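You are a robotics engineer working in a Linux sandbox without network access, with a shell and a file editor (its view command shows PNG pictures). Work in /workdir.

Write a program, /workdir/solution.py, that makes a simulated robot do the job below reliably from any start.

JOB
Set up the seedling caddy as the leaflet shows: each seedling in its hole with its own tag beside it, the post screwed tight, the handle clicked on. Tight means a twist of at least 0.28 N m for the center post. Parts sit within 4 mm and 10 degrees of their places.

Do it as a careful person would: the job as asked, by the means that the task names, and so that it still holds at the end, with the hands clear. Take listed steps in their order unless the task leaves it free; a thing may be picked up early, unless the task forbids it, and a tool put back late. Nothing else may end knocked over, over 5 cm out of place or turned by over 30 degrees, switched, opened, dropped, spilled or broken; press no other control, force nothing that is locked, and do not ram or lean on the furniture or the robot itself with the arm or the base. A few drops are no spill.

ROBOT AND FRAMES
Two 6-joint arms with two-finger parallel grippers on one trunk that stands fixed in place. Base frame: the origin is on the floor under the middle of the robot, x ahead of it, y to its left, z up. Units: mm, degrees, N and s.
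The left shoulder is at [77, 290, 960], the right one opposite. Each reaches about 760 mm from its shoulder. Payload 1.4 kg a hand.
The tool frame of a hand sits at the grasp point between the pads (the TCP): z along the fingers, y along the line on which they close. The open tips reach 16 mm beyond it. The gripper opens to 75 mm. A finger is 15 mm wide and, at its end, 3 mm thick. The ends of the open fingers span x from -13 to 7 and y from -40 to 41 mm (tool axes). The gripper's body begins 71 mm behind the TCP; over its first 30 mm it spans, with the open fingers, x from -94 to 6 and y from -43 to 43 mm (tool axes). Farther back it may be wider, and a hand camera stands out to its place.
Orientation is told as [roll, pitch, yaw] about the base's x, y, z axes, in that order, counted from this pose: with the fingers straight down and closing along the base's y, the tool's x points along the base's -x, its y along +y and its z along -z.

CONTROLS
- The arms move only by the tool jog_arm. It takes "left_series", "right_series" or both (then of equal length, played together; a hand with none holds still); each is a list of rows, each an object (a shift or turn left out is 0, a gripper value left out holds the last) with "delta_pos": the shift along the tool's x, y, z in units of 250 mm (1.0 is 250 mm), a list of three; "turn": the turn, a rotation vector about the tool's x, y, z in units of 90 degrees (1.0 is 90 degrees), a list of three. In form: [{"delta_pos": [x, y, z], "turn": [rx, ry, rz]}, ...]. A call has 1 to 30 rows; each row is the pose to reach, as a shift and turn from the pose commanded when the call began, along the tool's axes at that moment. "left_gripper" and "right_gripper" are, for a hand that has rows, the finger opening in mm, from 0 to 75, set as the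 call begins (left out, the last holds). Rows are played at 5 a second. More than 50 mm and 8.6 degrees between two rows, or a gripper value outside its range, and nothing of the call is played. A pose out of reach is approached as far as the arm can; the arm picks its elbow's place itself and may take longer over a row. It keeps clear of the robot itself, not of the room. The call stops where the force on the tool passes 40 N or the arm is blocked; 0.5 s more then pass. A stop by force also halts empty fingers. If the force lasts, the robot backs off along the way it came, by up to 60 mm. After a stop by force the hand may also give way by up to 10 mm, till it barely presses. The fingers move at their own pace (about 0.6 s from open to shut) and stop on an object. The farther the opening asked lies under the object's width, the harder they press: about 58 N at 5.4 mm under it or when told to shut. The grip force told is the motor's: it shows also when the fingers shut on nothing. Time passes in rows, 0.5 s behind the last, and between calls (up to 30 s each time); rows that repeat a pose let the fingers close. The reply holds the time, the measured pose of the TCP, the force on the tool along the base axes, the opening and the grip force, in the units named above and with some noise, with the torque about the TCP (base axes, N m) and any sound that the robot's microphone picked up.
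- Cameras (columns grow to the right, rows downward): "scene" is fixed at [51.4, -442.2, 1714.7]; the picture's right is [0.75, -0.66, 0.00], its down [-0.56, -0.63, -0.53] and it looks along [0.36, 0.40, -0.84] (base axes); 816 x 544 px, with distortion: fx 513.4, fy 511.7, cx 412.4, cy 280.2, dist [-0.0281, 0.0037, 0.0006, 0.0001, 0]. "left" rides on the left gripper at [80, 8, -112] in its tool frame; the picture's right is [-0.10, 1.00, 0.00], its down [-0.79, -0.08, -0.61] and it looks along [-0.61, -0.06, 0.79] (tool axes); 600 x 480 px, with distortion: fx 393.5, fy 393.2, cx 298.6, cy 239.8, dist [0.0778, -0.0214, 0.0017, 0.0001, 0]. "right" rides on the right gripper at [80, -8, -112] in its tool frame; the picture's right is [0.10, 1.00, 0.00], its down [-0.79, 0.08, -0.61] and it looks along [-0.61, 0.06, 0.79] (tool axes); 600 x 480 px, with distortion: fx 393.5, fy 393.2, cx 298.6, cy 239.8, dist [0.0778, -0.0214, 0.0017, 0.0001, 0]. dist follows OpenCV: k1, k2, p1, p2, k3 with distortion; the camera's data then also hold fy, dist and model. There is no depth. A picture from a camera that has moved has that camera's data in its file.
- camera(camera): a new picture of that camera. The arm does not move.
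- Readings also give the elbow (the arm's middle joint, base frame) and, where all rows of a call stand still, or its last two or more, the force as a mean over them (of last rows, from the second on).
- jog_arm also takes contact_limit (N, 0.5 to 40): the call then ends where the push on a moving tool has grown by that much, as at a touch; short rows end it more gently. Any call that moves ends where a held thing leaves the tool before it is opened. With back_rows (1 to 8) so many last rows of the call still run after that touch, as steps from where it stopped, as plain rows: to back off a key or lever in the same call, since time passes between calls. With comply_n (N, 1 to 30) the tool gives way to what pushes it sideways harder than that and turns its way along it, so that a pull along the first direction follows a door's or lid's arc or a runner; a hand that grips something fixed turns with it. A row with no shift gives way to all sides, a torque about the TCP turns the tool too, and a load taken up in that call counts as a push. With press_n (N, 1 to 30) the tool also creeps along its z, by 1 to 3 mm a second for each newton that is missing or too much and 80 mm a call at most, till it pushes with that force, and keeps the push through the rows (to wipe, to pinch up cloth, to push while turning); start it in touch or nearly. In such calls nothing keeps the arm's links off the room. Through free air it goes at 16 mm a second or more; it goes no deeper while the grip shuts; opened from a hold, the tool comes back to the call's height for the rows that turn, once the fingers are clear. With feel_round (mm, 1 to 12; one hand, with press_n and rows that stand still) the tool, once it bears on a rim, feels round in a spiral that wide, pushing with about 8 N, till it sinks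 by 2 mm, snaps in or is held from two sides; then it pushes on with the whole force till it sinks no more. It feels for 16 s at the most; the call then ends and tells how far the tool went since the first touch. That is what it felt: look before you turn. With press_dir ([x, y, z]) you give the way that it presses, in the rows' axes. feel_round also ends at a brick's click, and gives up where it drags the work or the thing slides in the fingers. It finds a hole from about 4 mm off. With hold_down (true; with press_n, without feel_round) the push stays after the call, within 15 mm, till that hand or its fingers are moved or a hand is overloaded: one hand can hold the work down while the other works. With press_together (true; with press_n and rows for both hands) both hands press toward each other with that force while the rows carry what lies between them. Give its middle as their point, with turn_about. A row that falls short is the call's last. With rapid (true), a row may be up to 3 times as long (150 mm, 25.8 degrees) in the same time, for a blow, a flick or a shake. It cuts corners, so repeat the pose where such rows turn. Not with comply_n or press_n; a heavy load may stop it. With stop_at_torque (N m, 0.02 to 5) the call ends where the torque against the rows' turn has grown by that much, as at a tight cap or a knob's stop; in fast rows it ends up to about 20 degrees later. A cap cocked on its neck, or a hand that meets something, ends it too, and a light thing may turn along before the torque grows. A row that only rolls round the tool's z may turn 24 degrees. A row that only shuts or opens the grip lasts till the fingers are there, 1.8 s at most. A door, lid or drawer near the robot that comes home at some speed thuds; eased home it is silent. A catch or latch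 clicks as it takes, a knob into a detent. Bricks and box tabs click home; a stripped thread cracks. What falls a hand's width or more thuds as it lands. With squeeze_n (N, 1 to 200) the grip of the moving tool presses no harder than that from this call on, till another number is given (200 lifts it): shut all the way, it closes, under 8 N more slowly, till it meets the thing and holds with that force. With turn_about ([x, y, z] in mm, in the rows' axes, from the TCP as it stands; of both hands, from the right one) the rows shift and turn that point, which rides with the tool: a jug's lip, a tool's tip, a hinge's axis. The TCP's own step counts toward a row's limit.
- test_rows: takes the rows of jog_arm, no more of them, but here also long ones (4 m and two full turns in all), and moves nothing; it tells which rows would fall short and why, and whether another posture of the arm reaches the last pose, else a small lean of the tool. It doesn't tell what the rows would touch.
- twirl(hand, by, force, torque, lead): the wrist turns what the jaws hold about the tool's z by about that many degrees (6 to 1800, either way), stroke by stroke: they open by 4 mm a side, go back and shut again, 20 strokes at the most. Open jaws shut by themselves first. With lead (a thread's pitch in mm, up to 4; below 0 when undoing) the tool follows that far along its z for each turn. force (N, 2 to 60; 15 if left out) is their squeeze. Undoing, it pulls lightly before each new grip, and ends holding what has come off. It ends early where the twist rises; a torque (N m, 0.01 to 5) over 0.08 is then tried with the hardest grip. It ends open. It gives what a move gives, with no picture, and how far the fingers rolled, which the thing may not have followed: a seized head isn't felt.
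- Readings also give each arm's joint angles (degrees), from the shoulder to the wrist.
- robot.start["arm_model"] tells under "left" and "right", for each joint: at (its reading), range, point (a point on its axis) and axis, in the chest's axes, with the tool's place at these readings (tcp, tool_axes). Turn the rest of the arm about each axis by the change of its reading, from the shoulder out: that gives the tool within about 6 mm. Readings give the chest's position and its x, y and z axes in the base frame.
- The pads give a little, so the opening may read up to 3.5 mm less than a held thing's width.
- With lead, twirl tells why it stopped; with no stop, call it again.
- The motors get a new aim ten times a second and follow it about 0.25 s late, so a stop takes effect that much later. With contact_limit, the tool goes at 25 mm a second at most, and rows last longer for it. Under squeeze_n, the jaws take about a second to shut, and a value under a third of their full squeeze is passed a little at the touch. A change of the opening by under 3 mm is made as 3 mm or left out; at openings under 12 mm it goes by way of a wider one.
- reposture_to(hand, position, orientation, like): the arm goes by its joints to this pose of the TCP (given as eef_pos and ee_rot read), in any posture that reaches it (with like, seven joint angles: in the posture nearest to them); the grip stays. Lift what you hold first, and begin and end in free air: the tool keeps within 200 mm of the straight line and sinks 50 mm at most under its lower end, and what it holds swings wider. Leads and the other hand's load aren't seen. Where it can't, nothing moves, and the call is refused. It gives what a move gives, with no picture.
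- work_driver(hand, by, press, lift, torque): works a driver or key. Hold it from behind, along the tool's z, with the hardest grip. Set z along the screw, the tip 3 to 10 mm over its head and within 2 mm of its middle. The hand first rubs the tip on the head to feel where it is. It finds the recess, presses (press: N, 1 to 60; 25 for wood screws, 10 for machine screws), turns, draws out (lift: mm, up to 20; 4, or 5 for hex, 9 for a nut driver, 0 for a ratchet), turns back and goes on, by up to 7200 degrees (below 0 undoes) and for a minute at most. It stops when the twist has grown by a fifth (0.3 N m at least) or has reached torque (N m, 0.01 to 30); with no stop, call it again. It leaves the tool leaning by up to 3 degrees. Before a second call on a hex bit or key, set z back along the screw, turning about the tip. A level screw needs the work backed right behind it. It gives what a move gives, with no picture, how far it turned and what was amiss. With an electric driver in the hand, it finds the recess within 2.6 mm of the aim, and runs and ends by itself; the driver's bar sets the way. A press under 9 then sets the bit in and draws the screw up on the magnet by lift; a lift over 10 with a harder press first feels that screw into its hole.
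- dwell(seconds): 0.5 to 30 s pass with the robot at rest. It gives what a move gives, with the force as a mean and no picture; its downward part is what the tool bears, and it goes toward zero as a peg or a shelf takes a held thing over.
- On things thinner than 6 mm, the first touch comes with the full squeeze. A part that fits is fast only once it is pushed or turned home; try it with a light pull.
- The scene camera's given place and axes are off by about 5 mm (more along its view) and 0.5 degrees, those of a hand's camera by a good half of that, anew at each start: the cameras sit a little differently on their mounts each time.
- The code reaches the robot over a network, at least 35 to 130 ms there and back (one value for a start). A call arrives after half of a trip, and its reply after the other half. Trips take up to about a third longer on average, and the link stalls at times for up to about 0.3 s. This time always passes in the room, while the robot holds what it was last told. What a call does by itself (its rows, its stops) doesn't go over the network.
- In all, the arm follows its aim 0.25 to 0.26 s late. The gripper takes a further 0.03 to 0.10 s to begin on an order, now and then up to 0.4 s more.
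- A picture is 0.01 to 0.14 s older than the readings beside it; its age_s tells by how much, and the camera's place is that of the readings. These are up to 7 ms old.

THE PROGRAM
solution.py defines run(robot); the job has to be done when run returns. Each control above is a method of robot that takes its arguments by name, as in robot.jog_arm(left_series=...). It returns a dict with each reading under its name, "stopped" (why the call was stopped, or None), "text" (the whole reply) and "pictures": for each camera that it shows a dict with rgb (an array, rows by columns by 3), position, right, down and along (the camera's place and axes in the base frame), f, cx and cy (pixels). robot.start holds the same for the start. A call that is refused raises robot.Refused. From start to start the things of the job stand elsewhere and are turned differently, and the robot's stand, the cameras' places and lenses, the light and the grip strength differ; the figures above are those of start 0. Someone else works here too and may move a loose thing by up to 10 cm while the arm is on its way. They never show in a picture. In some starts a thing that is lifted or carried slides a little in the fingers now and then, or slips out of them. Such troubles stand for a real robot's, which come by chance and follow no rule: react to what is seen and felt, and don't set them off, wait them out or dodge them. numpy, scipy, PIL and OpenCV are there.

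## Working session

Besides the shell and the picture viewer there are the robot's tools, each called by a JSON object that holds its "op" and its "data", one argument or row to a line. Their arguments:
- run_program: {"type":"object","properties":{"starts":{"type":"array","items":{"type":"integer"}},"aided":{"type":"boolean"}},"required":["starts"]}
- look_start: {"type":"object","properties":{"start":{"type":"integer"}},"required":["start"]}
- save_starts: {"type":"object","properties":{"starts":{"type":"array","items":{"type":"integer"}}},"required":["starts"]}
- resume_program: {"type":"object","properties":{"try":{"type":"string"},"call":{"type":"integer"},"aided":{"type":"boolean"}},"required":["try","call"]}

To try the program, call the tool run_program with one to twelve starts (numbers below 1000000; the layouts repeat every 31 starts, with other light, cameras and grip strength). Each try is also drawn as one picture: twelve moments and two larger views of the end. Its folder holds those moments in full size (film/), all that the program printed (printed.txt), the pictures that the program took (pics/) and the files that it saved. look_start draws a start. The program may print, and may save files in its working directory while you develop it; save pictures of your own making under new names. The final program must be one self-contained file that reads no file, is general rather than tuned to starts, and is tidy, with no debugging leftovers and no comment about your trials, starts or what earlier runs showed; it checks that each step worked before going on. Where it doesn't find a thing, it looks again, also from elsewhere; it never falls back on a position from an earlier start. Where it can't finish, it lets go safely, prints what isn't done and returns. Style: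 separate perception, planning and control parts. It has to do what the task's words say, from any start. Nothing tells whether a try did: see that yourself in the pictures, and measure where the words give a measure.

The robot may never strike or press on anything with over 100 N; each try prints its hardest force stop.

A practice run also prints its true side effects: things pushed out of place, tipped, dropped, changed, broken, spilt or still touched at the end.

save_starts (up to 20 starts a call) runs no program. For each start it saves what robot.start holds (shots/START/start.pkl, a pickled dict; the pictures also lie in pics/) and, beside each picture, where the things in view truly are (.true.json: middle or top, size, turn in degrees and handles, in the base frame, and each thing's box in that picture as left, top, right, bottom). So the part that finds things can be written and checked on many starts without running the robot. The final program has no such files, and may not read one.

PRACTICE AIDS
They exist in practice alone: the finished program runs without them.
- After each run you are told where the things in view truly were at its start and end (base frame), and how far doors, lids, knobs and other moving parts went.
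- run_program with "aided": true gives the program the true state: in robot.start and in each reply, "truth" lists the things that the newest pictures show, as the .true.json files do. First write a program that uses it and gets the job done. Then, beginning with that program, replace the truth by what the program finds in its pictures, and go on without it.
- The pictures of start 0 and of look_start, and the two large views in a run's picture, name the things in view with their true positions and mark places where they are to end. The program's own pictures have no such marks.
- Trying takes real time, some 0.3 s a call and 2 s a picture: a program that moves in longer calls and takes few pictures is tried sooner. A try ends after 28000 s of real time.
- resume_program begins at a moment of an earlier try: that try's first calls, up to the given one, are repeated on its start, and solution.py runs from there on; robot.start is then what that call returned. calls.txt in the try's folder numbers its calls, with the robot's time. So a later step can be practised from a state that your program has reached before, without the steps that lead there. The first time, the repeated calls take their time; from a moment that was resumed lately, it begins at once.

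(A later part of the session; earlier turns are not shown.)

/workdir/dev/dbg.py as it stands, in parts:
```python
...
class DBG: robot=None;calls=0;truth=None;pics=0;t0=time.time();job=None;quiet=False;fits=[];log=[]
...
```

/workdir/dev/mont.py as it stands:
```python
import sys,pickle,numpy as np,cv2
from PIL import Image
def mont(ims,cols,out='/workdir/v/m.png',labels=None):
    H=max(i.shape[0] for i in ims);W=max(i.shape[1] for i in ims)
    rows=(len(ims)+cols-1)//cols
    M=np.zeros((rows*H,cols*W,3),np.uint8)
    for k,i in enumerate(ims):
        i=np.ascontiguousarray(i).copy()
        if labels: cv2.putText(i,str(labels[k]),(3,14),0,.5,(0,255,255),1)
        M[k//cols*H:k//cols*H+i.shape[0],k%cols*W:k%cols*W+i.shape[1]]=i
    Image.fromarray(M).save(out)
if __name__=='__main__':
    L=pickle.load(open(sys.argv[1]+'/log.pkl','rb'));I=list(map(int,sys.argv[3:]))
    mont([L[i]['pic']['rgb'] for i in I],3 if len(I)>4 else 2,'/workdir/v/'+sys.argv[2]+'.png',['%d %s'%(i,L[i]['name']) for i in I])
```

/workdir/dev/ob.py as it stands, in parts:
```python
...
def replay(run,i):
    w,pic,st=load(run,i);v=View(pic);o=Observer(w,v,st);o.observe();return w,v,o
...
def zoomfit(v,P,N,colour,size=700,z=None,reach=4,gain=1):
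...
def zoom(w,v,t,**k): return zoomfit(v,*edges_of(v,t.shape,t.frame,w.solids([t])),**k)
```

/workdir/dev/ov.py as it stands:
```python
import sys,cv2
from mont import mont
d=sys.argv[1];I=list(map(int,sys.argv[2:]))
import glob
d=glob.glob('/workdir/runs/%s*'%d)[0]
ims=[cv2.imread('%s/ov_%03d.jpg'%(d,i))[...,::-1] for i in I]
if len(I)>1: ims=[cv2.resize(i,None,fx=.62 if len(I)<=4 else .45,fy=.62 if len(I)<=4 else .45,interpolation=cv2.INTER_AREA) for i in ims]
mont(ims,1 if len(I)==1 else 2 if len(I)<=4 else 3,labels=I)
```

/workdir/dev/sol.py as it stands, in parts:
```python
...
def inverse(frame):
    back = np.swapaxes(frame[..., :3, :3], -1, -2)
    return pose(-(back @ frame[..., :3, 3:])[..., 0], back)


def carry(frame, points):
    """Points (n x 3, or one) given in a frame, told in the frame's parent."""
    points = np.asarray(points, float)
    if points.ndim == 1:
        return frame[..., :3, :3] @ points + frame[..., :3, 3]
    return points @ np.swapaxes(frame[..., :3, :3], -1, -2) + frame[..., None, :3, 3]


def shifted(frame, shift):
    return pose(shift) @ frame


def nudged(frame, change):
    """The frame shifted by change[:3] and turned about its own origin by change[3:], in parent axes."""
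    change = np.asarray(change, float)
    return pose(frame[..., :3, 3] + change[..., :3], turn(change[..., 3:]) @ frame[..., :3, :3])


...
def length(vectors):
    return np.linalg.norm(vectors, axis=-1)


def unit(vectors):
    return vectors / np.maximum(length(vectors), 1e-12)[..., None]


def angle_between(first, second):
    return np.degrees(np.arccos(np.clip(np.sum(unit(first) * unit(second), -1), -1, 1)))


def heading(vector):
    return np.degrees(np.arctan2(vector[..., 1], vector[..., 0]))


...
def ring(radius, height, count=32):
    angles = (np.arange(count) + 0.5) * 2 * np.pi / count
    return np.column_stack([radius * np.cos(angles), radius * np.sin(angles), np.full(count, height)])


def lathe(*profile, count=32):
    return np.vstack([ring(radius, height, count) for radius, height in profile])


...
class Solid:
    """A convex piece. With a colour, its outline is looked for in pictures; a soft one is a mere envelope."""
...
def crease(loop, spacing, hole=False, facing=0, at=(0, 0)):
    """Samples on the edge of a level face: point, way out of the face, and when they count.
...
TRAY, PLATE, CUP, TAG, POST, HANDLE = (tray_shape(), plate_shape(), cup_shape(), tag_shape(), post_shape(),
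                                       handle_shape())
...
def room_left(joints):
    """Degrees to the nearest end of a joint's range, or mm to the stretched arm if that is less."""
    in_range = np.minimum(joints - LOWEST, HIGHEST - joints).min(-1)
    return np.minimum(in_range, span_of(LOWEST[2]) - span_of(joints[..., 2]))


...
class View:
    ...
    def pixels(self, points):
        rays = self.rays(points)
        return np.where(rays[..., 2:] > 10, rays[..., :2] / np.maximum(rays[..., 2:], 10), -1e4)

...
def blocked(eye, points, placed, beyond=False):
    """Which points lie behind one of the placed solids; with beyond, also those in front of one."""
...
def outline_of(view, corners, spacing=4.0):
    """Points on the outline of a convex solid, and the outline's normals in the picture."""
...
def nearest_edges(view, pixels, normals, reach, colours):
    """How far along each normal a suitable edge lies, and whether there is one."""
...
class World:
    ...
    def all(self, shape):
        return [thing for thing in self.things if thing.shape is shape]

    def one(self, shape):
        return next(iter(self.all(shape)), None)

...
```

```bash
cd /workdir; for s in 1 30; do echo "== $s"; grep -v "^   ! [0-9]* None {'stops so far'" runs/029_start$s/printed.txt | sed "s/'stops so far': [^}]*//" | cut -c1-185 | awk '/STEP 1 /{p=1} p' | awk '/STEP [5-9]/{q=1} q||!/^ pic/' | grep -v "peck" | head -70; done
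```

```text
== 1
STEP 1 lay the plate on the tray t=81 real 74
PLAN t=89 plate L cost 0.4 tilt 20>20 az 15>-60 [ 0.  0. 30.] 
   before plate seen [ 83.17 351.41  10.01] yaw 75.2 tilt 0.2 true [ 80. 349.  14.] yaw -15.0 tilt 0 err [ 3.18  2.41 -0.49]
    width 22.3 51.0 [-0.99  0.03  0.55 -0.03  0.06 -0.13]
   held plate seen [ 77.05 351.79  31.34] yaw 75.5 tilt 2.0 true [ 73. 350.  36.] yaw -14.0 tilt 2 err [ 4.17  1.82 -1.16]
     down [ 0.49 -2.05  6.44] [3.1, -2.1, 3.4]
   after plate seen [ 1.46  1.6  36.23] yaw 5.8 tilt 0.3 true [ 1.  1. 40.] yaw -84.0 tilt 0 err [ 0.48  0.62 -0.27]
PLAN t=146 plate L cost 0.2 tilt 15>15 az 25>20 [ 0.  0. 30.] 
   before plate seen [ 0.92  1.73 36.32] yaw 5.8 tilt 0.4 true [ 1.  1. 40.] yaw -84.0 tilt 0 err [-0.07  0.75 -0.18]
    width 22.0 51.3 [-0.56  0.05  1.87 -0.19  0.07  0.21]
   held plate seen [-0.85  2.99 60.8 ] yaw 5.6 tilt 1.3 true [-1.  2. 65.] yaw -84.0 tilt 1 err [ 0.23  0.97 -0.7 ]
     down [-0.71 -0.29 -0.33] [3.9, -3.0, 2.1]
   after plate seen [ 0.36  1.59 29.88] yaw -0.4 tilt 0.4 true [ 0.  1. 33.] yaw -90.0 tilt 0 err [0.38 0.61 0.38]
MARK s2 call 86
STEP 2 bring the caddy within reach t=174 real 213
MARK s3 call 86
STEP 3 set a mustard seedling t=174 real 213
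PLAN t=188 mustard seedling R cost 3.6 tilt 20>20 az 6>-0 [-149.93  -62.64    0.23] STOPOVER
   before mustard seedling seen [  84.44 -274.22    1.85] yaw 6.3 tilt 0.2 true [  85. -275.   45.] yaw -88.0 tilt 0 err [-0.7   0.7   0.85]
    width 44.3 4.2 [ 2.23  0.05  0.    0.66  0.71 -0.18]
   held mustard seedling seen [  78.42 -273.75   29.  ] yaw 6.4 tilt 1.4 true [  80. -276.   71.] yaw -88.0 tilt 1 err [-0.62  2.8   1.99]
     down [-1.78 -0.03  1.7 ] [1.2, 1.6, 3.5]
   after mustard seedling seen [-149.65  -59.52    2.1 ] yaw 0.3 tilt 0.1 true [-150.  -63.   45.] yaw -95.0 tilt 0 err [0.29 3.54 1.09]
PLAN t=234 mustard seedling L cost 0.3 tilt 15>15 az 45>-16 [43. 80.  4.] 
   before mustard seedling seen [-150.16  -61.83    2.37] yaw 0.3 tilt 0.0 true [-150.  -63.   45.] yaw -95.0 tilt 0 err [-0.17  1.16  1.37]
    width 45.0 4.0 [-0.51 -0.18 -0.53  0.39  1.02  0.01]
   held mustard seedling seen [-150.97  -61.92   36.67] yaw 0.1 tilt 1.0 true [-150.  -62.   78.] yaw -95.0 tilt 1 err [-0.7   0.81  2.67]
     down [ 0.72  2.81 -4.66] [4.8, -1.7, 1.8]
   after mustard seedling seen [41.77 81.7   6.12] yaw -0.1 tilt 0.3 true [42. 82. 49.] yaw -94.0 tilt 0 err [-0.41 -0.43  1.12]
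MARK s4 call 129
STEP 4 set a collard seedling t=269 real 334
PLAN t=283 collard seedling R cost 1.6 tilt 40>40 az 90>30 [43.  0.  4.] 
   before collard seedling seen [  14.01 -297.16    1.76] yaw 0.7 tilt 0.4 true [  13. -296.   44.] yaw -170.0 tilt 0 err [ 0.73 -1.23  1.76]
    width 42.1 7.9 [-1.28 -0.13 -1.35 -0.02  0.46  0.07]
   held collard seedling seen [  12.19 -298.03   33.58] yaw 0.5 tilt 0.4 true [  12. -296.   75.] yaw -170.0 tilt 1 err [ 0.51 -1.91  2.58]
     down [1.79 1.16 2.64] [1.2, 1.7, 2.4]
   after collard seedling seen [42.68  0.21  5.22] yaw -60.1 tilt 0.2 true [43.  2. 48.] yaw 129.0 tilt 0 err [-0.29 -1.68  1.22]
MARK s5 call 148
STEP 5 set a kohlrabi seedling t=310 real 392
 pic 38 c150 R 0.1s 16 Se |  
PLAN t=317 kohlrabi seedling R cost 4.8 tilt 35>60 az 43>30 [ 43. -80.   4.] 
   before kohlrabi seedling seen [  64.62 -457.66    1.17] yaw 84.3 tilt 81.6 true [  63. -502.   14.] yaw 5.0 tilt 80 err [ 2.37  0.82 -6.4 ]
 pic 39 c158 R 0.1s 16 Se | se:95/117 
    width 44.3 4.8 [ 4.67  2.21 13.32 -0.31 -5.06  1.94]
   held kohlrabi seedling seen [  65.88 -446.48   14.47] yaw 73.9 tilt 78.5 true [  61. -491.   27.] yaw -2.0 tilt 81 err [ 2.74  1.46 -3.73]
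 pic 40 c161 R 0.1s 16 SePlSeSe | pl:72/85 
 pic 41 c172 R 0.3s 16 SePlSeSe | pl:66/84 
   ! 176 stopped in row 10 (right hand): the held thing left the tool; the commanded pose is now the measured one {}
Trouble: the right arm stopped: stopped in row 10 (right hand): the held thing left the tool; the commanded pose is now the measured one
   ! 177 stopped in row 1 (right hand): the held thing left the tool; the commanded pose is now the measured one {}
Trouble: the right arm stopped: stopped in row 1 (right hand): the held thing left the tool; the commanded pose is now the measured one
 pic 42 c183 R 0.7s 16 SeSePlSeSe | pl:212/233 se:18/74 se:14/50 DOUBT kohlrabi seedling
 pic 43 c185 R 0.8s 16 SePlHaSeSe | pl:324/345 po:11/19 se:12/75 se:32/75 DOUBT kohlrabi seedling
 pic 44 c187 R 0.7s 16 SeSePlSeSe | pl:233/259 se:12/74 se:16/75 DOUBT kohlrabi seedling
 pic 45 c189 R 0.3s 16 SeSeSePlSeSeSe | pl:45/46 se:16/65 se:32/75 
Trouble: there is no way to bring the kohlrabi seedling to its place
Trouble: there is no way to bring the kohlrabi seedling to its place
Trouble: there is no way to bring the kohlrabi seedling to its place
Trouble: there is no way to bring the kohlrabi seedling to its place
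Trouble: there is no way to bring the kohlrabi seedling to its place
Trouble: there is no way to bring the kohlrabi seedling to its place
FAILED set a kohlrabi seedling
    post UNSEEN [-101.92  194.64    6.37] yaw 54.7 tilt 87.3 true [-158.  192.   12.] yaw -4.0 tilt 87 err [ 3.47  8.53 -3.09]
    collard seedling seen [  83.26 -188.67    2.  ] yaw -9.5 tilt 0.4 true [  85. -190.   44.] yaw -100.0 tilt 0 err [-1.99  1.52  2.  ]
    kohlrabi seedling seen [ -41.32 -197.39    1.99] yaw -1.5 tilt 0.6 true [ -41. -198.   44.] yaw 106.0 tilt 0 err [-0.68  0.94  1.98]
    mustard seedling seen [ -41.9  -384.97    1.2 ] yaw -2.3 tilt 0.6 true [ -41. -387.   45.] yaw 134.0 tilt 0 err [-0.98  2.51  0.2 ]
    plate seen [-0.19  1.66 29.89] yaw -0.4 tilt 0.1 true [-1.  1. 33.] yaw -90.0 tilt 0 err [0.81 0.67 0.39]
    handle UNSEEN [-135.16  248.26   14.35] yaw 92.8 tilt 102.3 true [-138.  264.   11.] yaw -178.0 tilt 104 err [ 2.42  2.31 -0.6 ]
    mustard seedling seen [41.74 81.71  5.6 ] yaw -0.5 tilt 0.6 true [42. 81. 49.] yaw -93.0 tilt 0 err [-0.49  0.33  0.59]
    collard seedling seen [42.91  0.79  6.07] yaw -60.5 tilt 0.3 true [ 59. -71.  53.] yaw 73.0 tilt 68 err [-16.32  71.82  -2.93]
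== 30
STEP 1 lay the plate on the tray t=78 real 76
PLAN t=93 plate L cost 0.0 tilt 0>0 az 39>-91 [ 0.  0. 30.] 
   before plate seen [ 30.17 284.8   11.28] yaw 0.0 tilt 0.2 true [ 30. 285.  14.] yaw -90.0 tilt 0 err [ 0.16 -0.21  0.78]
    width 22.0 54.7 [-0.15  0.04 -1.14 -0.   -0.45 -1.09]
   held plate seen [ 27.86 284.47  40.65] yaw 1.1 tilt 0.4 true [ 28. 285.  44.] yaw -89.0 tilt 1 err [-0.11 -0.53  0.15]
     down [-0.13  0.02  0.63] [2.6, -2.0, 2.2]
   after plate seen [ 1.04  1.49 30.17] yaw 0.4 tilt 0.1 true [ 0.  0. 33.] yaw -90.0 tilt 0 err [1.04 1.49 0.67]
MARK s2 call 60
STEP 2 bring the caddy within reach t=123 real 149
MARK s3 call 60
STEP 3 set a mustard seedling t=123 real 149
PLAN t=135 mustard seedling R cost 1.9 tilt 45>45 az 54>30 [43. 80.  4.] 
   before mustard seedling seen [  87.48 -277.44    0.49] yaw -6.7 tilt 0.2 true [  85. -275.   45.] yaw -88.0 tilt 0 err [ 2.64 -2.38 -0.51]
    width 44.0 4.3 [ 1.28  0.   -1.05  0.    0.    0.  ]
   held mustard seedling UNSEEN [  83.3  -281.55   30.12] yaw -7.3 tilt 1.2 true [  82. -277.   74.] yaw -87.0 tilt 1 err [ 2.21 -4.3   0.11]
     down [1.27 1.28 0.76] [2.6, 2.3, 1.9]
   after mustard seedling seen [45.38 78.    4.69] yaw -29.9 tilt 0.4 true [45. 79. 49.] yaw -111.0 tilt 0 err [ 0.57 -0.78 -0.31]
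MARK s4 call 81
STEP 4 set a collard seedling t=167 real 212
PLAN t=175 collard seedling R cost 1.3 tilt 30>30 az 106>45 [43.  0.  4.] 
   before collard seedling seen [ -40.17 -267.42    1.3 ] yaw 0.6 tilt 0.5 true [ -42. -267.   44.] yaw -77.0 tilt 0 err [ 2.09 -0.65  1.3 ]
    width 43.8 4.7 [-2.38 -0.55 -2.66 -0.67  0.29  0.41]
   held collard seedling seen [ -39.09 -267.78   38.76] yaw 0.2 tilt 1.1 true [ -41. -266.   81.] yaw -77.0 tilt 1 err [ 2.74 -1.65  1.75]
     down [0.33 2.19 1.25] [-0.4, 0.8, 2.7]
   after collard seedling seen [44.75 -0.41  5.37] yaw -60.7 tilt 0.2 true [44.  1. 48.] yaw -138.0 tilt 0 err [ 0.58 -1.33  1.37]
MARK s5 call 104
STEP 5 set a kohlrabi seedling t=216 real 285
 pic 31 c107 R 0.1s 16 Se |  
PLAN t=224 kohlrabi seedling R cost 2.2 tilt 25>55 az 75>45 [ 43. -80.   4.] 
   before kohlrabi seedling seen [  40.28 -442.03   -1.01] yaw 57.6 tilt 79.4 true [  41. -483.   13.] yaw -17.0 tilt 80 err [-0.16 -2.27 -5.89]
 pic 32 c113 R 0.1s 16 Se | se:72/98 
    width 42.7 6.5 [-0.08  1.    2.32  0.49  4.56  0.5 ]
   held kohlrabi seedling seen [  42.18 -442.91   30.19] yaw 41.6 tilt 83.5 true [  41. -483.   47.] yaw -17.0 tilt 80 err [  1.95  -3.62 -11.84]
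 pic 33 c116 R 0.1s 16 SePlSe | pl:65/81 
 pic 34 c125 R 0.1s 16 SeSePlSe | pl:70/75 
 pic 35 c133 R 0.1s 16 SeSePlSe | pl:66/75 
     down [ 3.96 -0.01 -0.22] [3.1, 1.0, 0.7]
 pic 36 c143 R 0.2s 16 SeSeSePlSe | pl:41/60 pl:40/59 se:0/20 se:18/67 DOUBT kohlrabi seedling
   after kohlrabi seedling UNSEEN [ 44.73 -79.45   4.  ] yaw -150.1 tilt 0.0 true [ 36. -94.  53.] yaw 115.0 tilt 80 err [ 8.75 14.55 -5.  ]
 pic 37 c146 R 0.6s 16 SeSePlSeSe | pl:217/249 se:22/65 se:22/66 
Trouble: there is no way to bring the kohlrabi seedling to its place
Trouble: there is no way to bring the kohlrabi seedling to its place
Trouble: there is no way to bring the kohlrabi seedling to its place
Trouble: there is no way to bring the kohlrabi seedling to its place
Trouble: there is no way to bring the kohlrabi seedling to its place
Trouble: there is no way to bring the kohlrabi seedling to its place
Trouble: there is no way to bring the kohlrabi seedling to its place
Trouble: there is no way to bring the kohlrabi seedling to its place
FAILED set a kohlrabi seedling
    post UNSEEN [-95.83 207.18   7.06] yaw 37.5 tilt 86.1 true [-149.  193.   12.] yaw 14.0 tilt 87 err [ 2.04  0.7  -1.31]
    collard seedling UNSEEN [  86.62 -189.75    0.18] yaw 3.7 tilt 0.1 true [  85. -191.   44.] yaw -100.0 tilt 0 err [1.55 1.22 0.18]
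    kohlrabi seedling seen [   6.91 -165.86    0.77] yaw -2.5 tilt 0.2 true [   8. -166.   44.] yaw 143.0 tilt 0 err [-0.94  0.21  0.77]
    mustard seedling seen [43.83 79.12  5.22] yaw -29.8 tilt 0.1 true [45. 79. 49.] yaw -111.0 tilt 0 err [-1.09  0.06  0.22]
    plate seen [ 0.56  0.3  30.12] yaw -0.1 tilt 0.0 true [ 1.  1. 33.] yaw -90.0 tilt 0 err [-0.43 -0.7   0.62]
    handle UNSEEN [-211.85  285.78   17.69] yaw -6.8 tilt 102.6 true [-194.  286.   11.] yaw 83.0 tilt 102 err [ 0.05 -2.4   2.67]
    collard seedling seen [42.46  1.1   5.36] yaw -60.5 tilt 0.1 true [44.  1. 48.] yaw -138.0 tilt 0 err [-1.63  0.16  1.36]
    mustard seedling UNSEEN [ -57.34 -385.77    0.06] yaw -2.8 tilt 0.2 true [ -57. -386.   45.] yaw 83.0 tilt 0 err [-0.21  0.18 -0.94]
    kohlrabi tag UNSEEN [-154.31 -274.85    0.1 ] yaw -1.1 tilt 1.0 true [-155. -275.   28.] yaw -90.0 tilt 0 err [ 1.06 -0.15  0.09]
    kohlrabi tag UNSEEN [-154.83 -360.07   -0.7 ] yaw 0.4 tilt 0.9 true [-155. -360.   28.] yaw -90.0 tilt 0 err [ 0.53 -0.36 -0.71]
    mustard tag UNSEEN [-154.56 -189.58   -0.44] yaw -179.7 tilt 0.8 true [-155. -190.   28.] yaw -90.0 tilt 0 err [ 0.84  0.41 -0.44]
    mustard tag UNSEEN [-103.59 -275.07   -0.83] yaw -179.3 tilt 1.4 true [-105. -275.   28.] yaw -90.0 tilt 0 err [ 0.82  0.26 -0.84]
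    collard tag UNSEEN [-105.37 -360.28   -0.28] yaw 179.4 tilt 1.4 true [-105. -360.   28.] yaw -90.0 tilt 0 err [ 0.34 -0.27 -0.29]
    collard tag UNSEEN [-102.06 -189.98   -0.29] yaw 0.6 tilt 2.3 true [-105. -190.   28.] yaw -90.0 tilt 0 err [ 1.93  0.46 -0.31]
    kohlrabi seedling seen [  26.57 -129.94   34.44] yaw -148.7 tilt 79.4 true [ 36. -94.  53.] yaw 115.0 tilt 80 err [ 21.7   -5.91 -10.48]
END t=375 real 527
```

```bash
cd /workdir/dev; python3 ov.py 029_start30 31 32 33 35 36 37; ls ../runs/029_start30 | grep -v "obs_\|ov_"; ls ../runs/029_start30/film
```

```text
calls.txt
film
film.png
mark_s1.pkl
mark_s2.pkl
mark_s3.pkl
mark_s4.pkl
mark_s5.pkl
pics
printed.txt
solution.py
00_0s.png
01_23s.png
02_53s.png
03_76s.png
04_93s.png
05_112s.png
06_149s.png
07_178s.png
08_213s.png
09_258s.png
10_322s.png
11_375s.png
```

View /workdir/v/m.png

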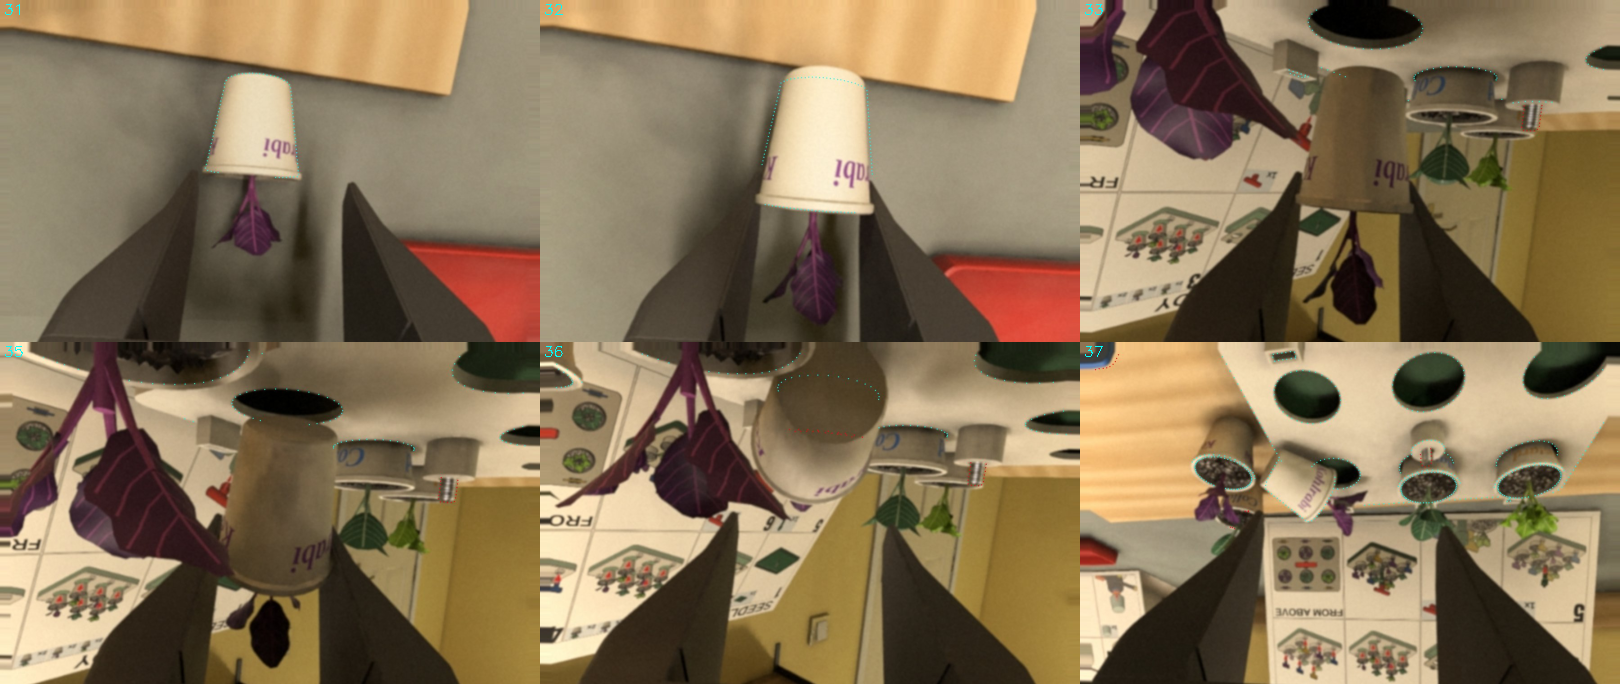

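```bash
cd /workdir/dev; grep -A45 "STEP 5" ../runs/029_start30/printed.txt | grep -v "stops so far" | cut -c1-150 | head -30; grep -A45 "STEP 5" ../runs/029_start1/printed.txt | grep -v "stops so far" | cut -c1-150 | head -18
cat > t16.py <<'E'
from ob import *
run=sys.argv[1]
for i in map(int,sys.argv[2:]):
    w,v,o=replay(run,i)
    T=[x for x in DBG.truth if 'kohl' in x['name'] and 'tag' not in x['name']]
    b=[x for x in DBG.truth if 'plate' in x['name']]
    for t in w.all(CUP):
        if t.held or t.tilt>30: print(i,'held' if t.held else '',carry(inverse(w.bench)@t.frame,44*Z),'tilt %.1f az %.1f'%(t.tilt,heading(t.frame[:3,2])),[(x['centre'],x.get('tilt'),x.get('yaw'),x.get('size')) for x in T])
print(T[0])
E
python3 t16.py 029_start30 31 32 33 34 35 36; python3 t16.py 029_start1 38 39 40 41; python3 ov.py 029_start1 38 39 40 41 42 45
```

```text
STEP 5 set a kohlrabi seedling t=216 real 285
 pic 31 c107 R 0.1s 16 Se |  
PLAN t=224 kohlrabi seedling R cost 2.2 tilt 25>55 az 75>45 [ 43. -80.   4.] 
   before kohlrabi seedling seen [  40.28 -442.03   -1.01] yaw 57.6 tilt 79.4 true [  41. -483.   13.] yaw -17.0 tilt 80 err [-0.16 -2.27 -5.89]
 pic 32 c113 R 0.1s 16 Se | se:72/98 
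    width 42.7 6.5 [-0.08  1.    2.32  0.49  4.56  0.5 ]
   held kohlrabi seedling seen [  42.18 -442.91   30.19] yaw 41.6 tilt 83.5 true [  41. -483.   47.] yaw -17.0 tilt 80 err [  1.95  -3.62 -11.84]
 pic 33 c116 R 0.1s 16 SePlSe | pl:65/81 
     peck [0. 0.] [0. 0.] [3.51 4.86 0.21] [-1.2, -0.6, 2.7]
     peck [-0.44  0.41] [-1.75 -2.43] [1.54 4.23 0.1 ] [-1.2, -0.9, 3.2]
     peck [ 0.07 -0.85] [-2.74 -4.  ] [1.91 1.57 0.32] [-1.8, -0.4, 2.7]
     peck [0.63 0.82] [-3.66 -4.  ] [1.28 1.66 0.26] [0.2, -0.8, 2.4]
     peck [-1.18 -0.21] [-3.99 -4.  ] [-0.4   0.46  0.36] [-0.5, -0.9, 3.2]
     peck [ 1.13 -0.72] [-4. -4.] [1.14 0.71 0.28] [-1.0, 0.6, 3.1]
 pic 34 c125 R 0.1s 16 SeSePlSe | pl:70/75 
     peck [-0.38  1.42] [-4. -4.] [0.96 0.76 0.28] [-0.2, -0.2, 2.4]
     peck [-0.73 -1.41] [-4.   -3.67] [ 0.08 -0.34  0.59] [-0.3, 0.2, 2.9]
     peck [1.59 0.58] [-4. -4.] [ 2.55  1.34 -0.16] [-1.0, -0.2, 1.1]
     peck [-1.66  0.69] [-4. -4.] [-0.45  0.07  0.38] [-0.9, 0.5, 2.1]
     peck [ 0.8  -1.72] [-4.   -3.69] [ 0.46 -0.05  0.63] [-1.3, -0.3, 1.5]
     peck [0.6 1.9] [-3.83 -4.  ] [1.75 0.4  0.22] [-0.9, -0.3, 1.5]
 pic 35 c133 R 0.1s 16 SeSePlSe | pl:66/75 
     peck [-1.8  -1.04] [-4.   -3.25] [-1.12  0.2  -0.1 ] [-1.0, -1.3, 2.6]
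     peck [ 2.11 -0.47] [-4.   -3.87] [ 1.57 -0.15 -1.13] [-1.1, 0.5, 2.0]
     peck [-1.29  1.84] [-3.73 -4.  ] [-1.2 -0.9 -3.5] [0.0, 1.0, 2.5]
     peck [-0.3 -2.3] [-3.77 -2.63] [-3.   -1.85 -4.64] [0.6, 0.1, 2.6]
     down [ 3.96 -0.01 -0.22] [3.1, 1.0, 0.7]
 pic 36 c143 R 0.2s 16 SeSeSePlSe | pl:41/60 pl:40/59 se:0/20 se:18/67 DOUBT kohlrabi seedling
   after kohlrabi seedling UNSEEN [ 44.73 -79.45   4.  ] yaw -150.1 tilt 0.0 true [ 36. -94.  53.] yaw 115.0 tilt 80 err [ 8.75 14.55 -5.  ]
 pic 37 c146 R 0.6s 16 SeSePlSeSe | pl:217/249 se:22/65 se:22/66 
STEP 5 set a kohlrabi seedling t=310 real 392
 pic 38 c150 R 0.1s 16 Se |  
PLAN t=317 kohlrabi seedling R cost 4.8 tilt 35>60 az 43>30 [ 43. -80.   4.] 
   before kohlrabi seedling seen [  64.62 -457.66    1.17] yaw 84.3 tilt 81.6 true [  63. -502.   14.] yaw 5.0 tilt 80 err [ 2.37  0.82 -6.4 ]
 pic 39 c158 R 0.1s 16 Se | se:95/117 
    width 44.3 4.8 [ 4.67  2.21 13.32 -0.31 -5.06  1.94]
   held kohlrabi seedling seen [  65.88 -446.48   14.47] yaw 73.9 tilt 78.5 true [  61. -491.   27.] yaw -2.0 tilt 81 err [ 2.74  1.46 -3.73]
 pic 40 c161 R 0.1s 16 SePlSeSe | pl:72/85 
     peck [0. 0.] [0. 0.] [ 4.53  0.3  -3.36] [-1.3, -1.9, 2.1]
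     peck [-0.44  0.41] [-2.26 -0.15] [ 3.01  1.29 -3.75] [-0.4, -0.4, 2.4]
     peck [ 0.07 -0.85] [-3.99 -0.59] [ 1.22  0.71 -3.29] [-0.1, -0.1, 2.4]
     peck [0.63 0.82] [-4.   -1.37] [ 0.89  1.57 -3.89] [0.6, -0.8, 2.7]
     peck [-1.18 -0.21] [-4.   -1.74] [ 0.14 -0.27 -3.11] [0.8, -0.5, 4.0]
     peck [ 1.13 -0.72] [-4.   -1.71] [ 0.95  2.25 -4.02] [-0.1, 0.5, 2.3]
 pic 41 c172 R 0.3s 16 SePlSeSe | pl:66/84 
     peck [-0.38  1.42] [-3.91 -3.2 ] [-1.65  2.88 -3.72] [0.4, 0.7, 3.6]
     peck [-0.73 -1.41] [-3.27 -3.93] [-1.25  1.53 -3.05] [0.2, 0.3, 3.0]
     peck [1.59 0.58] [-3.02 -4.  ] [ 1.59  1.14 -3.92] [-0.5, 0.2, 2.8]
31  [  40.84 -485.27    7.11] tilt 79.4 az -89.0 [([505.0, -403.0, 763.0], 80, -17.0, [51.0, 50.0, 87.0])]
32 held [  42.95 -486.62   35.16] tilt 83.5 az -88.7 [([505.0, -403.0, 797.0], 80, -17.0, [51.0, 50.0, 87.0])]
33 held [ 43.7  -80.09  97.3 ] tilt 0.5 az -45.5 [([471.0, -89.0, 794.0], 0, 145.0, [51.0, 50.0, 87.0]), ([498.0, -8.0, 846.0], 3, 64.0, [51.0, 50.0, 87.0])]
34 held [ 43.37 -82.79  83.96] tilt 0.2 az 6.0 [([471.0, -89.0, 794.0], 0, 145.0, [51.0, 50.0, 87.0]), ([497.0, -13.0, 835.0], 19, 65.0, [51.0, 50.0, 87.0])]
35 held [ 43.24 -81.82  83.62] tilt 0.7 az 29.5 [([471.0, -89.0, 794.0], 0, 145.0, [51.0, 50.0, 87.0]), ([497.0, -13.0, 835.0], 26, 67.0, [51.0, 50.0, 87.0])]
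{'name': 'kohlrabi seedling', 'centre': [472.0, -86.0, 794.0], 'size': [51.0, 50.0, 87.0], 'yaw': 143.0, 'tilt': 0, 'foot_top_z': [750.0, 837.0]}
38  [  65.37 -501.18    7.6 ] tilt 81.6 az -89.1 [([473.0, -118.0, 794.0], 0, 106.0, [51.0, 50.0, 87.0]), ([577.0, -422.0, 764.0], 80, 5.0, [51.0, 50.0, 87.0])]
39 held [  63.74 -489.54   23.27] tilt 78.5 az -93.0 [([473.0, -118.0, 794.0], 0, 106.0, [51.0, 50.0, 87.0]), ([575.0, -411.0, 777.0], 81, -2.0, [51.0, 50.0, 87.0])]
40 held [ 38.87 -80.81  82.37] tilt 1.6 az 28.3 [([473.0, -118.0, 794.0], 0, 106.0, [51.0, 50.0, 87.0]), ([547.0, -3.0, 834.0], 4, 81.0, [51.0, 50.0, 87.0])]
41 held [ 40.17 -82.98  72.58] tilt 1.8 az 30.3 [([473.0, -118.0, 794.0], 0, 106.0, [51.0, 50.0, 87.0]), ([546.0, -3.0, 825.0], 17, 82.0, [51.0, 50.0, 87.0])]
{'name': 'kohlrabi seedling', 'centre': [473.0, -118.0, 794.0], 'size': [51.0, 50.0, 87.0], 'yaw': 106.0, 'tilt': 0, 'foot_top_z': [750.0, 837.0]}
```

View /workdir/v/m.png

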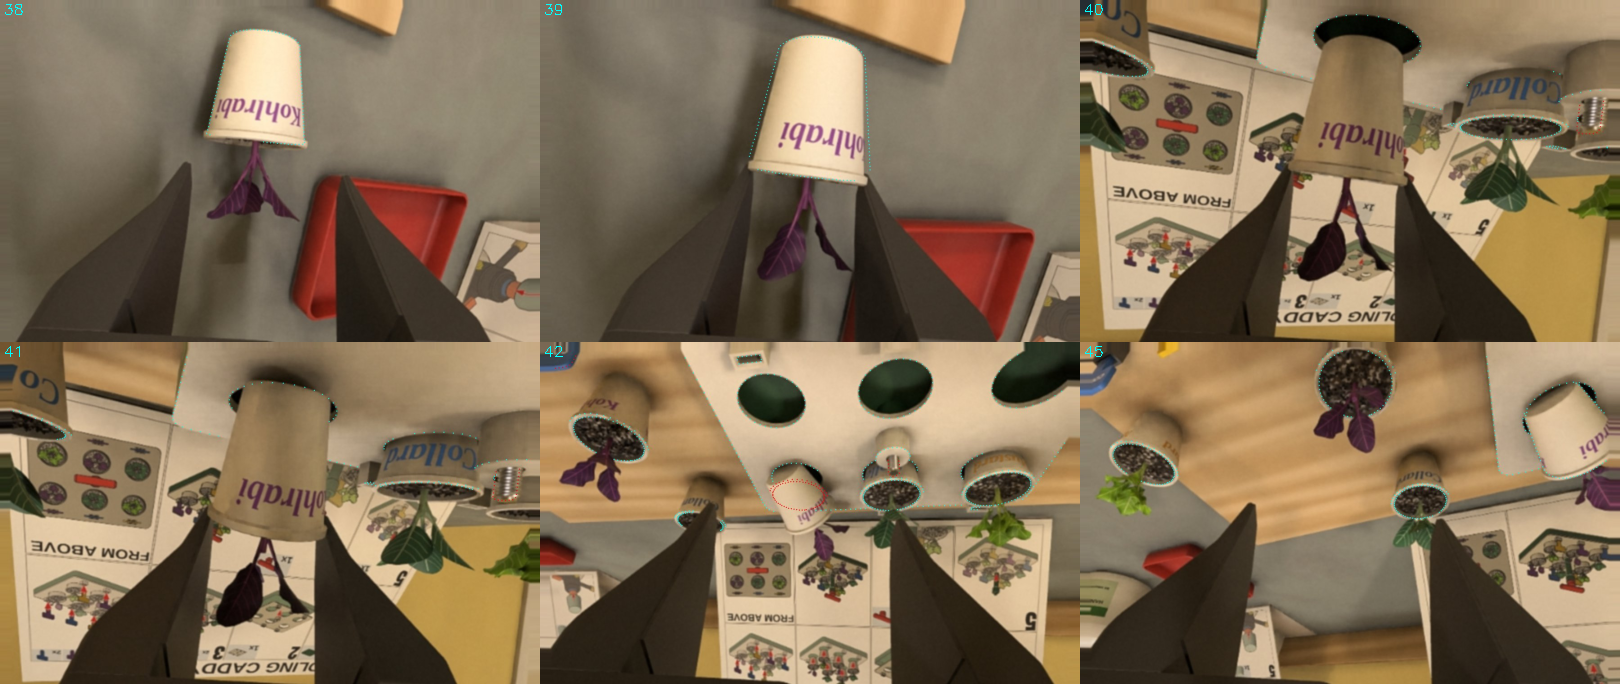

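```bash
cd /workdir/dev; sed -n '148,162p' ../runs/029_start1/calls.txt | cut -c1-220; cat > t17.py <<'E'
from ob import *
ims=[]
for run,i in (('029_start1',38),('029_start1',39),('029_start30',31),('029_start30',32)):
    w,v,o=replay(run,i)
    t=[t for t in w.all(CUP) if t.tilt>30][0]
    tool=w.calibration.tool(o.stance)
    print(run,i,'tool',carry(inverse(w.bench),tool[:3,3]),'room',room_left(o.stance.read),o.stance.read-o.stance.command,o.stance.opening)
    ims.append(zoom(w,v,t,size=650))
mont(ims,2)
E
python3 t17.py
```

```text
148 310.4 s camera
149 317.4 s jog_arm
150 317.4 s camera
151 320.1 s jog_arm
152 323.1 s jog_arm
153 326.1 s jog_arm
154 329.0 s jog_arm
155 331.4 s jog_arm
156 332.6 s jog_arm
157 334.3 s jog_arm
158 334.4 s camera
159 341.7 s jog_arm
160 342.6 s jog_arm
161 342.7 s camera
162 344.3 s jog_arm
029_start1 38 tool [  45.41 -523.47   59.46] room 34.746322972229585 [ 0.03 -0.28 -0.7   0.37  0.42 -0.45] 61.9
029_start1 39 tool [  58.44 -502.19   34.04] room 32.08082457818198 [-0.19  1.96 -0.02 -0.3  -0.14  0.03] 44.3
029_start30 31 tool [  43.11 -496.18   65.68] room 16.35432543040021 [-0.23 -0.54 -0.25  0.05  0.48 -0.54] 62.7
029_start30 32 tool [  40.62 -489.46   46.02] room 24.14937072588554 [-0.1   1.07  1.   -1.34  0.31  0.01] 42.7
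```

View /workdir/v/m.png

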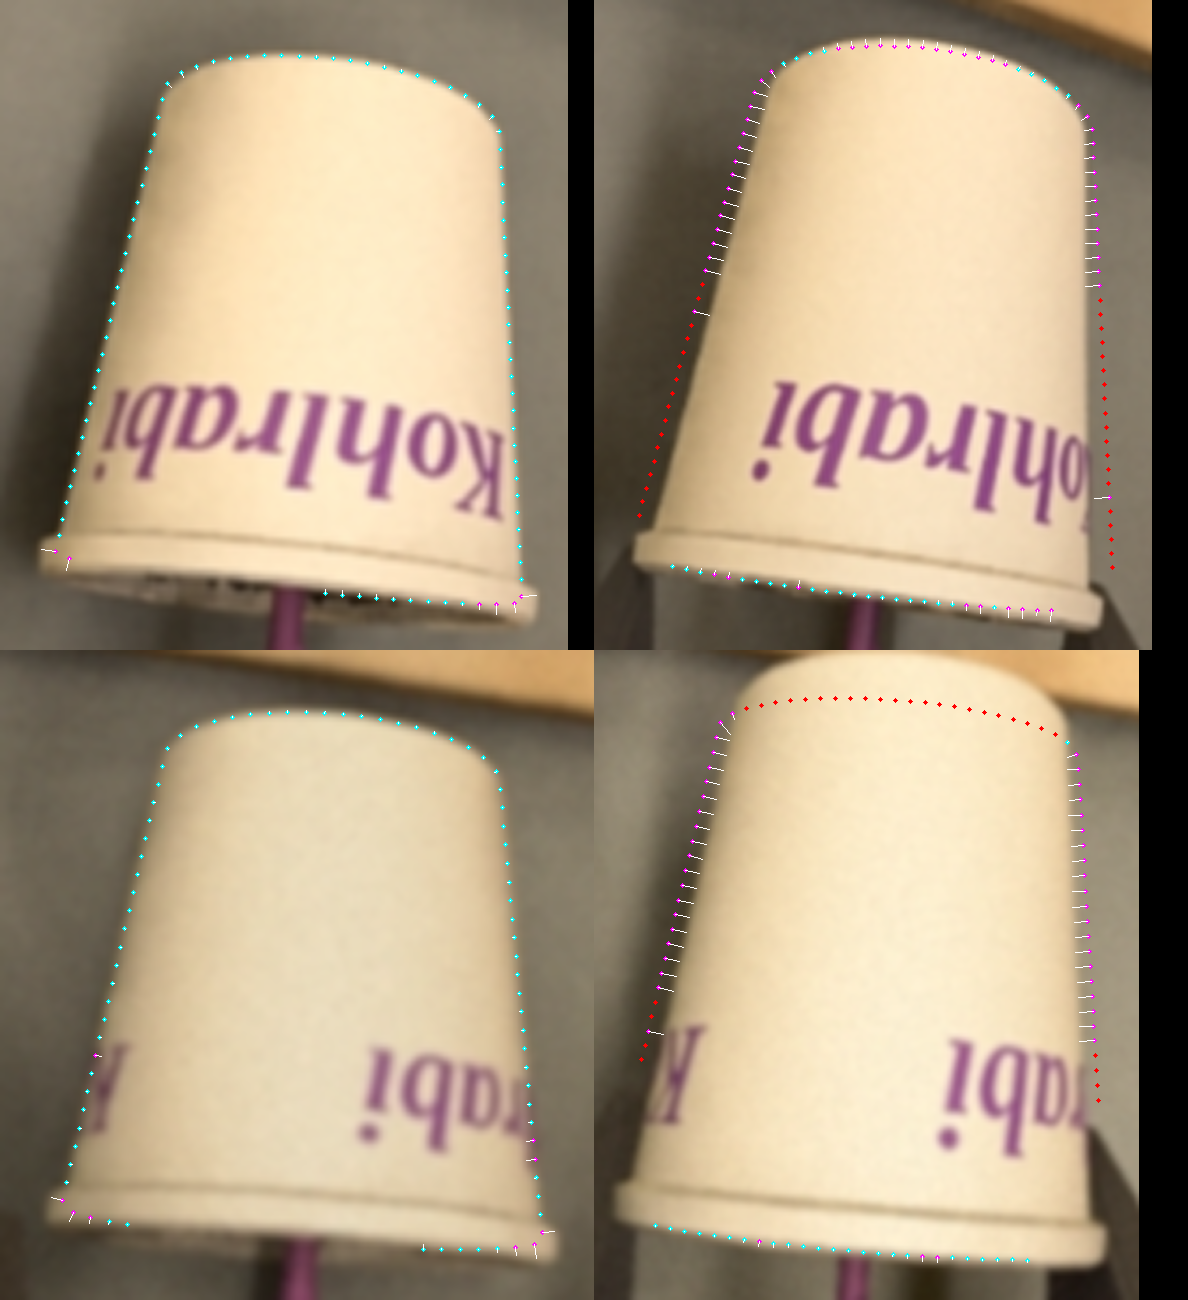

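```bash
cd /workdir/dev; grep -v "stops so far" ../runs/029_start1/printed.txt | awk '/STEP 1 /{p=1} /STEP 2/{p=0} p' | cut -c1-150
cat > t18.py <<'E'
from ob import *
from scipy.optimize import least_squares
import pickle
# shape of the cup from lying views
views=[]
for run,I in (('029_start1',(38,)),('029_start30',(31,))):
    for i in I:
        w,v,o=replay(run,i);t=[t for t in w.all(CUP) if t.tilt>30][0];views.append((v,t.frame,w))
def model(p):
    r0,r1,zl,H,rl=p
    return [lathe((r0,0),(r1,zl),count=64),lathe((rl,zl),(rl,H),count=64)]
def pts(v,f,p):
    b,l=model(p);out=[]
    P,N=outline_of(v,carry(f,b),2.5);z=carry(inverse(f),P)[:,2];k=z<p[2]-2
    hid=blocked(v.eye,P,[(Solid(l),f)],True);k&=~hid;out.append((P[k],N[k]))
    P,N=outline_of(v,carry(f,l),1.5);k=~blocked(v.eye,P,[(Solid(b),f)],True)
    q=carry(inverse(f),P);k&=~((q[:,2]>p[3]-.1)&(np.abs(P[:,0]-carry(f,47*Z)[0])<19));out.append((P[k],N[k]))
    # the lip's near top edge
    c=crease(ring(p[4],p[3],64),1.5);P=carry(f,c[:,:3]);W=c[:,3:6]@f[:3,:3].T;k=np.sum(unit(v.eye-P)*W,1)>.4
    P=P[k];N=unit(v.pixels(P+.1*f[:3,2])-v.pixels(P));out.append((P,N))
    return np.vstack([o[0] for o in out]),np.vstack([o[1] for o in out])
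for v,f,w in views:
    p=np.array([16.9,23.4,44,47,25.3]);f=shifted(f,7*unit(v.eye-f[:3,3]))
    for it in range(8):
        P,N=pts(v,f,p);u=v.pixels(P);o,ok=nearest_edges(v,u,N,np.full(len(u),4. if it<3 else 2.),np.full(len(u),'pale'))
        tgt=u+N*o[:,None];q=carry(inverse(f),P);ang=np.arctan2(q[:,1],q[:,0]);r=length(q[:,:2]);lip=r>p[4]-.4
        s=np.where(lip,(q[:,2]-p[2])/(p[3]-p[2]),q[:,2]/p[2])
        def res(x):
            pp=p+np.r_[x[6:],0];rr=np.where(lip,pp[4],pp[0]+s*(pp[1]-pp[0]));zz=np.where(lip,pp[2]+s*(pp[3]-pp[2]),s*pp[2])
            Q=carry(nudged(f,x[:6]),np.c_[rr*np.cos(ang),rr*np.sin(ang),zz])
            return np.r_[(np.sum((v.pixels(Q)-tgt)*N,1))[ok],x*.02]
        x=least_squares(res,np.zeros(10),loss='cauchy',f_scale=.5).x;f=nudged(f,x[:6]);p=p+np.r_[x[6:],0]
    print(p,ok.mean(),np.std(res(x)),'tilt',angle_between(f[:3,2],Z),'lip centre z',carry(f,45.5*Z)[2]-740,'bottom',f[2,3]-740)
E
python3 t18.py
```

```text
STEP 1 lay the plate on the tray t=81 real 74
 pic 16 c40 L 0.1s 16 Pl | pl:297/302 
PLAN t=89 plate L cost 0.4 tilt 20>20 az 15>-60 [ 0.  0. 30.] 
   before plate seen [ 83.17 351.41  10.01] yaw 75.2 tilt 0.2 true [ 80. 349.  14.] yaw -15.0 tilt 0 err [ 3.18  2.41 -0.49]
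 pic 17 c45 L 0.1s 16 Pl | pl:218/230 
    width 22.3 51.0 [-0.99  0.03  0.55 -0.03  0.06 -0.13]
   held plate seen [ 77.05 351.79  31.34] yaw 75.5 tilt 2.0 true [ 73. 350.  36.] yaw -14.0 tilt 2 err [ 4.17  1.82 -1.16]
 pic 18 c47 L 0.2s 16 SeSePl | pl:204/229 
     peck [0. 0.] [0. 0.] [-1.61  1.18  0.18] [1.8, 0.2, 5.7]
     peck [-0.44  0.41] [ 0.81 -0.59] [-0.31  0.46  0.13] [2.5, -0.5, 6.7]
     peck [ 0.07 -0.85] [ 0.74 -0.62] [0.61 1.21 0.03] [2.6, -0.8, 6.0]
     peck [0.63 0.82] [ 0.47 -1.65] [1.34 0.94 0.01] [4.3, -1.7, 7.8]
     peck [-1.18 -0.21] [ 0.12 -1.7 ] [ 0.47 -0.55  0.24] [5.2, -1.9, 6.2]
     peck [ 1.13 -0.72] [-0.71 -1.53] [ 0.32 -0.38  0.24] [3.5, -1.0, 6.6]
 pic 19 c58 L 0.1s 16 SeSePl | pl:208/232 
     peck [-0.38  1.42] [-0.3 -1.7] [-1.02  0.38  0.03] [4.4, -1.6, 8.3]
     peck [-0.73 -1.41] [ 0.02 -1.18] [-1.38 -0.14  0.22] [1.6, -0.9, 6.3]
     peck [1.59 0.58] [ 0.34 -1.82] [ -0.53  -1.64 -10.96] [1.0, 0.2, -0.3]
     down [ 0.49 -2.05  6.44] [3.1, -2.1, 3.4]
 pic 20 c67 L 0.2s 16 SeSePlSe | tr:0/14 pl:268/273 
   after plate seen [ 1.46  1.6  36.23] yaw 5.8 tilt 0.3 true [ 1.  1. 40.] yaw -84.0 tilt 0 err [ 0.48  0.62 -0.27]
 pic 21 c69 L 0.2s 16 Pl | tr:6/20 tr:6/22 pl:264/268 
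PLAN t=146 plate L cost 0.2 tilt 15>15 az 25>20 [ 0.  0. 30.] 
   before plate seen [ 0.92  1.73 36.32] yaw 5.8 tilt 0.4 true [ 1.  1. 40.] yaw -84.0 tilt 0 err [-0.07  0.75 -0.18]
 pic 22 c74 L 0.1s 16 Pl | pl:184/206 
    width 22.0 51.3 [-0.56  0.05  1.87 -0.19  0.07  0.21]
   held plate seen [-0.85  2.99 60.8 ] yaw 5.6 tilt 1.3 true [-1.  2. 65.] yaw -84.0 tilt 1 err [ 0.23  0.97 -0.7 ]
 pic 23 c76 L 0.1s 16 Pl | pl:181/206 
     peck [0. 0.] [0. 0.] [-1.76 -0.27 -7.41] [1.6, -0.6, -1.0]
     down [-0.71 -0.29 -0.33] [3.9, -3.0, 2.1]
 pic 24 c86 L 0.1s 16 Pl | tr:5/14 pl:260/268 
   after plate seen [ 0.36  1.59 29.88] yaw -0.4 tilt 0.4 true [ 0.  1. 33.] yaw -90.0 tilt 0 err [0.38 0.61 0.38]
MARK s2 call 86
[17.91 25.35 48.96 48.66 25.3 ] 0.5773809523809523 1.52432343213262 tilt 79.67638782478889 lip centre z 20.58937517442689 bottom 12.435426235737282
[16.   23.76 42.35 44.35 25.3 ] 0.8305084745762712 2.557391413851359 tilt 83.50408295211822 lip centre z 35.36333861918388 bottom 30.21581393694794
```

```bash
cd /workdir/dev; cat >> t18.py <<'E'
    P,N=pts(v,f,p);ims=globals().setdefault('ims',[]);ims.append(zoomfit(v,P,N,np.full(len(P),'pale'),size=600))
mont(ims,2)
E
sed -i 's/loss=.cauchy.,f_scale=.5/loss="soft_l1",f_scale=.5/; s/x\*.02\]/x*.3]/; s/range(8)/range(14)/; s/f=shifted(f,7\*unit(v.eye-f\[:3,3\]))/f=nudged(f,np.r_[7*unit(v.eye-f[:3,3]),0,0,0])/' t18.py; python3 t18.py
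cat > t19.py <<'E'
from ob import *
for i in (17,18,19,20):
    w,v,o=replay('029_start1',i);p=w.one(PLATE)
    print(i,'%.1f'%heading((inverse(w.bench)@p.frame)[:3,0]),'tray %.1f'%heading(w.one(TRAY).frame[:3,0]),[(x['name'],x['yaw'],x['centre']) for x in DBG.truth if 'plate' in x['name'] or 'tray' in x['name']])
E
python3 t19.py
```

```text
[16.2  23.68 43.29 45.63 25.3 ] 0.9948453608247423 0.525940968628318 tilt 83.91221031094467 lip centre z 26.61003481207706 bottom 21.784661284667436
[16.13 23.61 43.72 46.39 25.3 ] 1.0 0.4362201012681247 tilt 83.40774463572212 lip centre z 26.57638656073982 bottom 21.35285570957342
17 75.5 tray -0.4 [('cup plate', -14.0, [587.0, 430.0, 786.0]), ('green drip tray', -90.0, [514.0, 80.0, 780.0])]
18 0.2 tray -0.4 [('cup plate', -90.0, [511.0, 84.0, 830.0]), ('green drip tray', -90.0, [514.0, 80.0, 780.0])]
19 0.8 tray -0.4 [('cup plate', -89.0, [510.0, 85.0, 820.0]), ('green drip tray', -90.0, [514.0, 80.0, 780.0])]
20 5.8 tray -0.4 [('cup plate', -84.0, [515.0, 81.0, 790.0]), ('green drip tray', -90.0, [514.0, 80.0, 780.0])]
```

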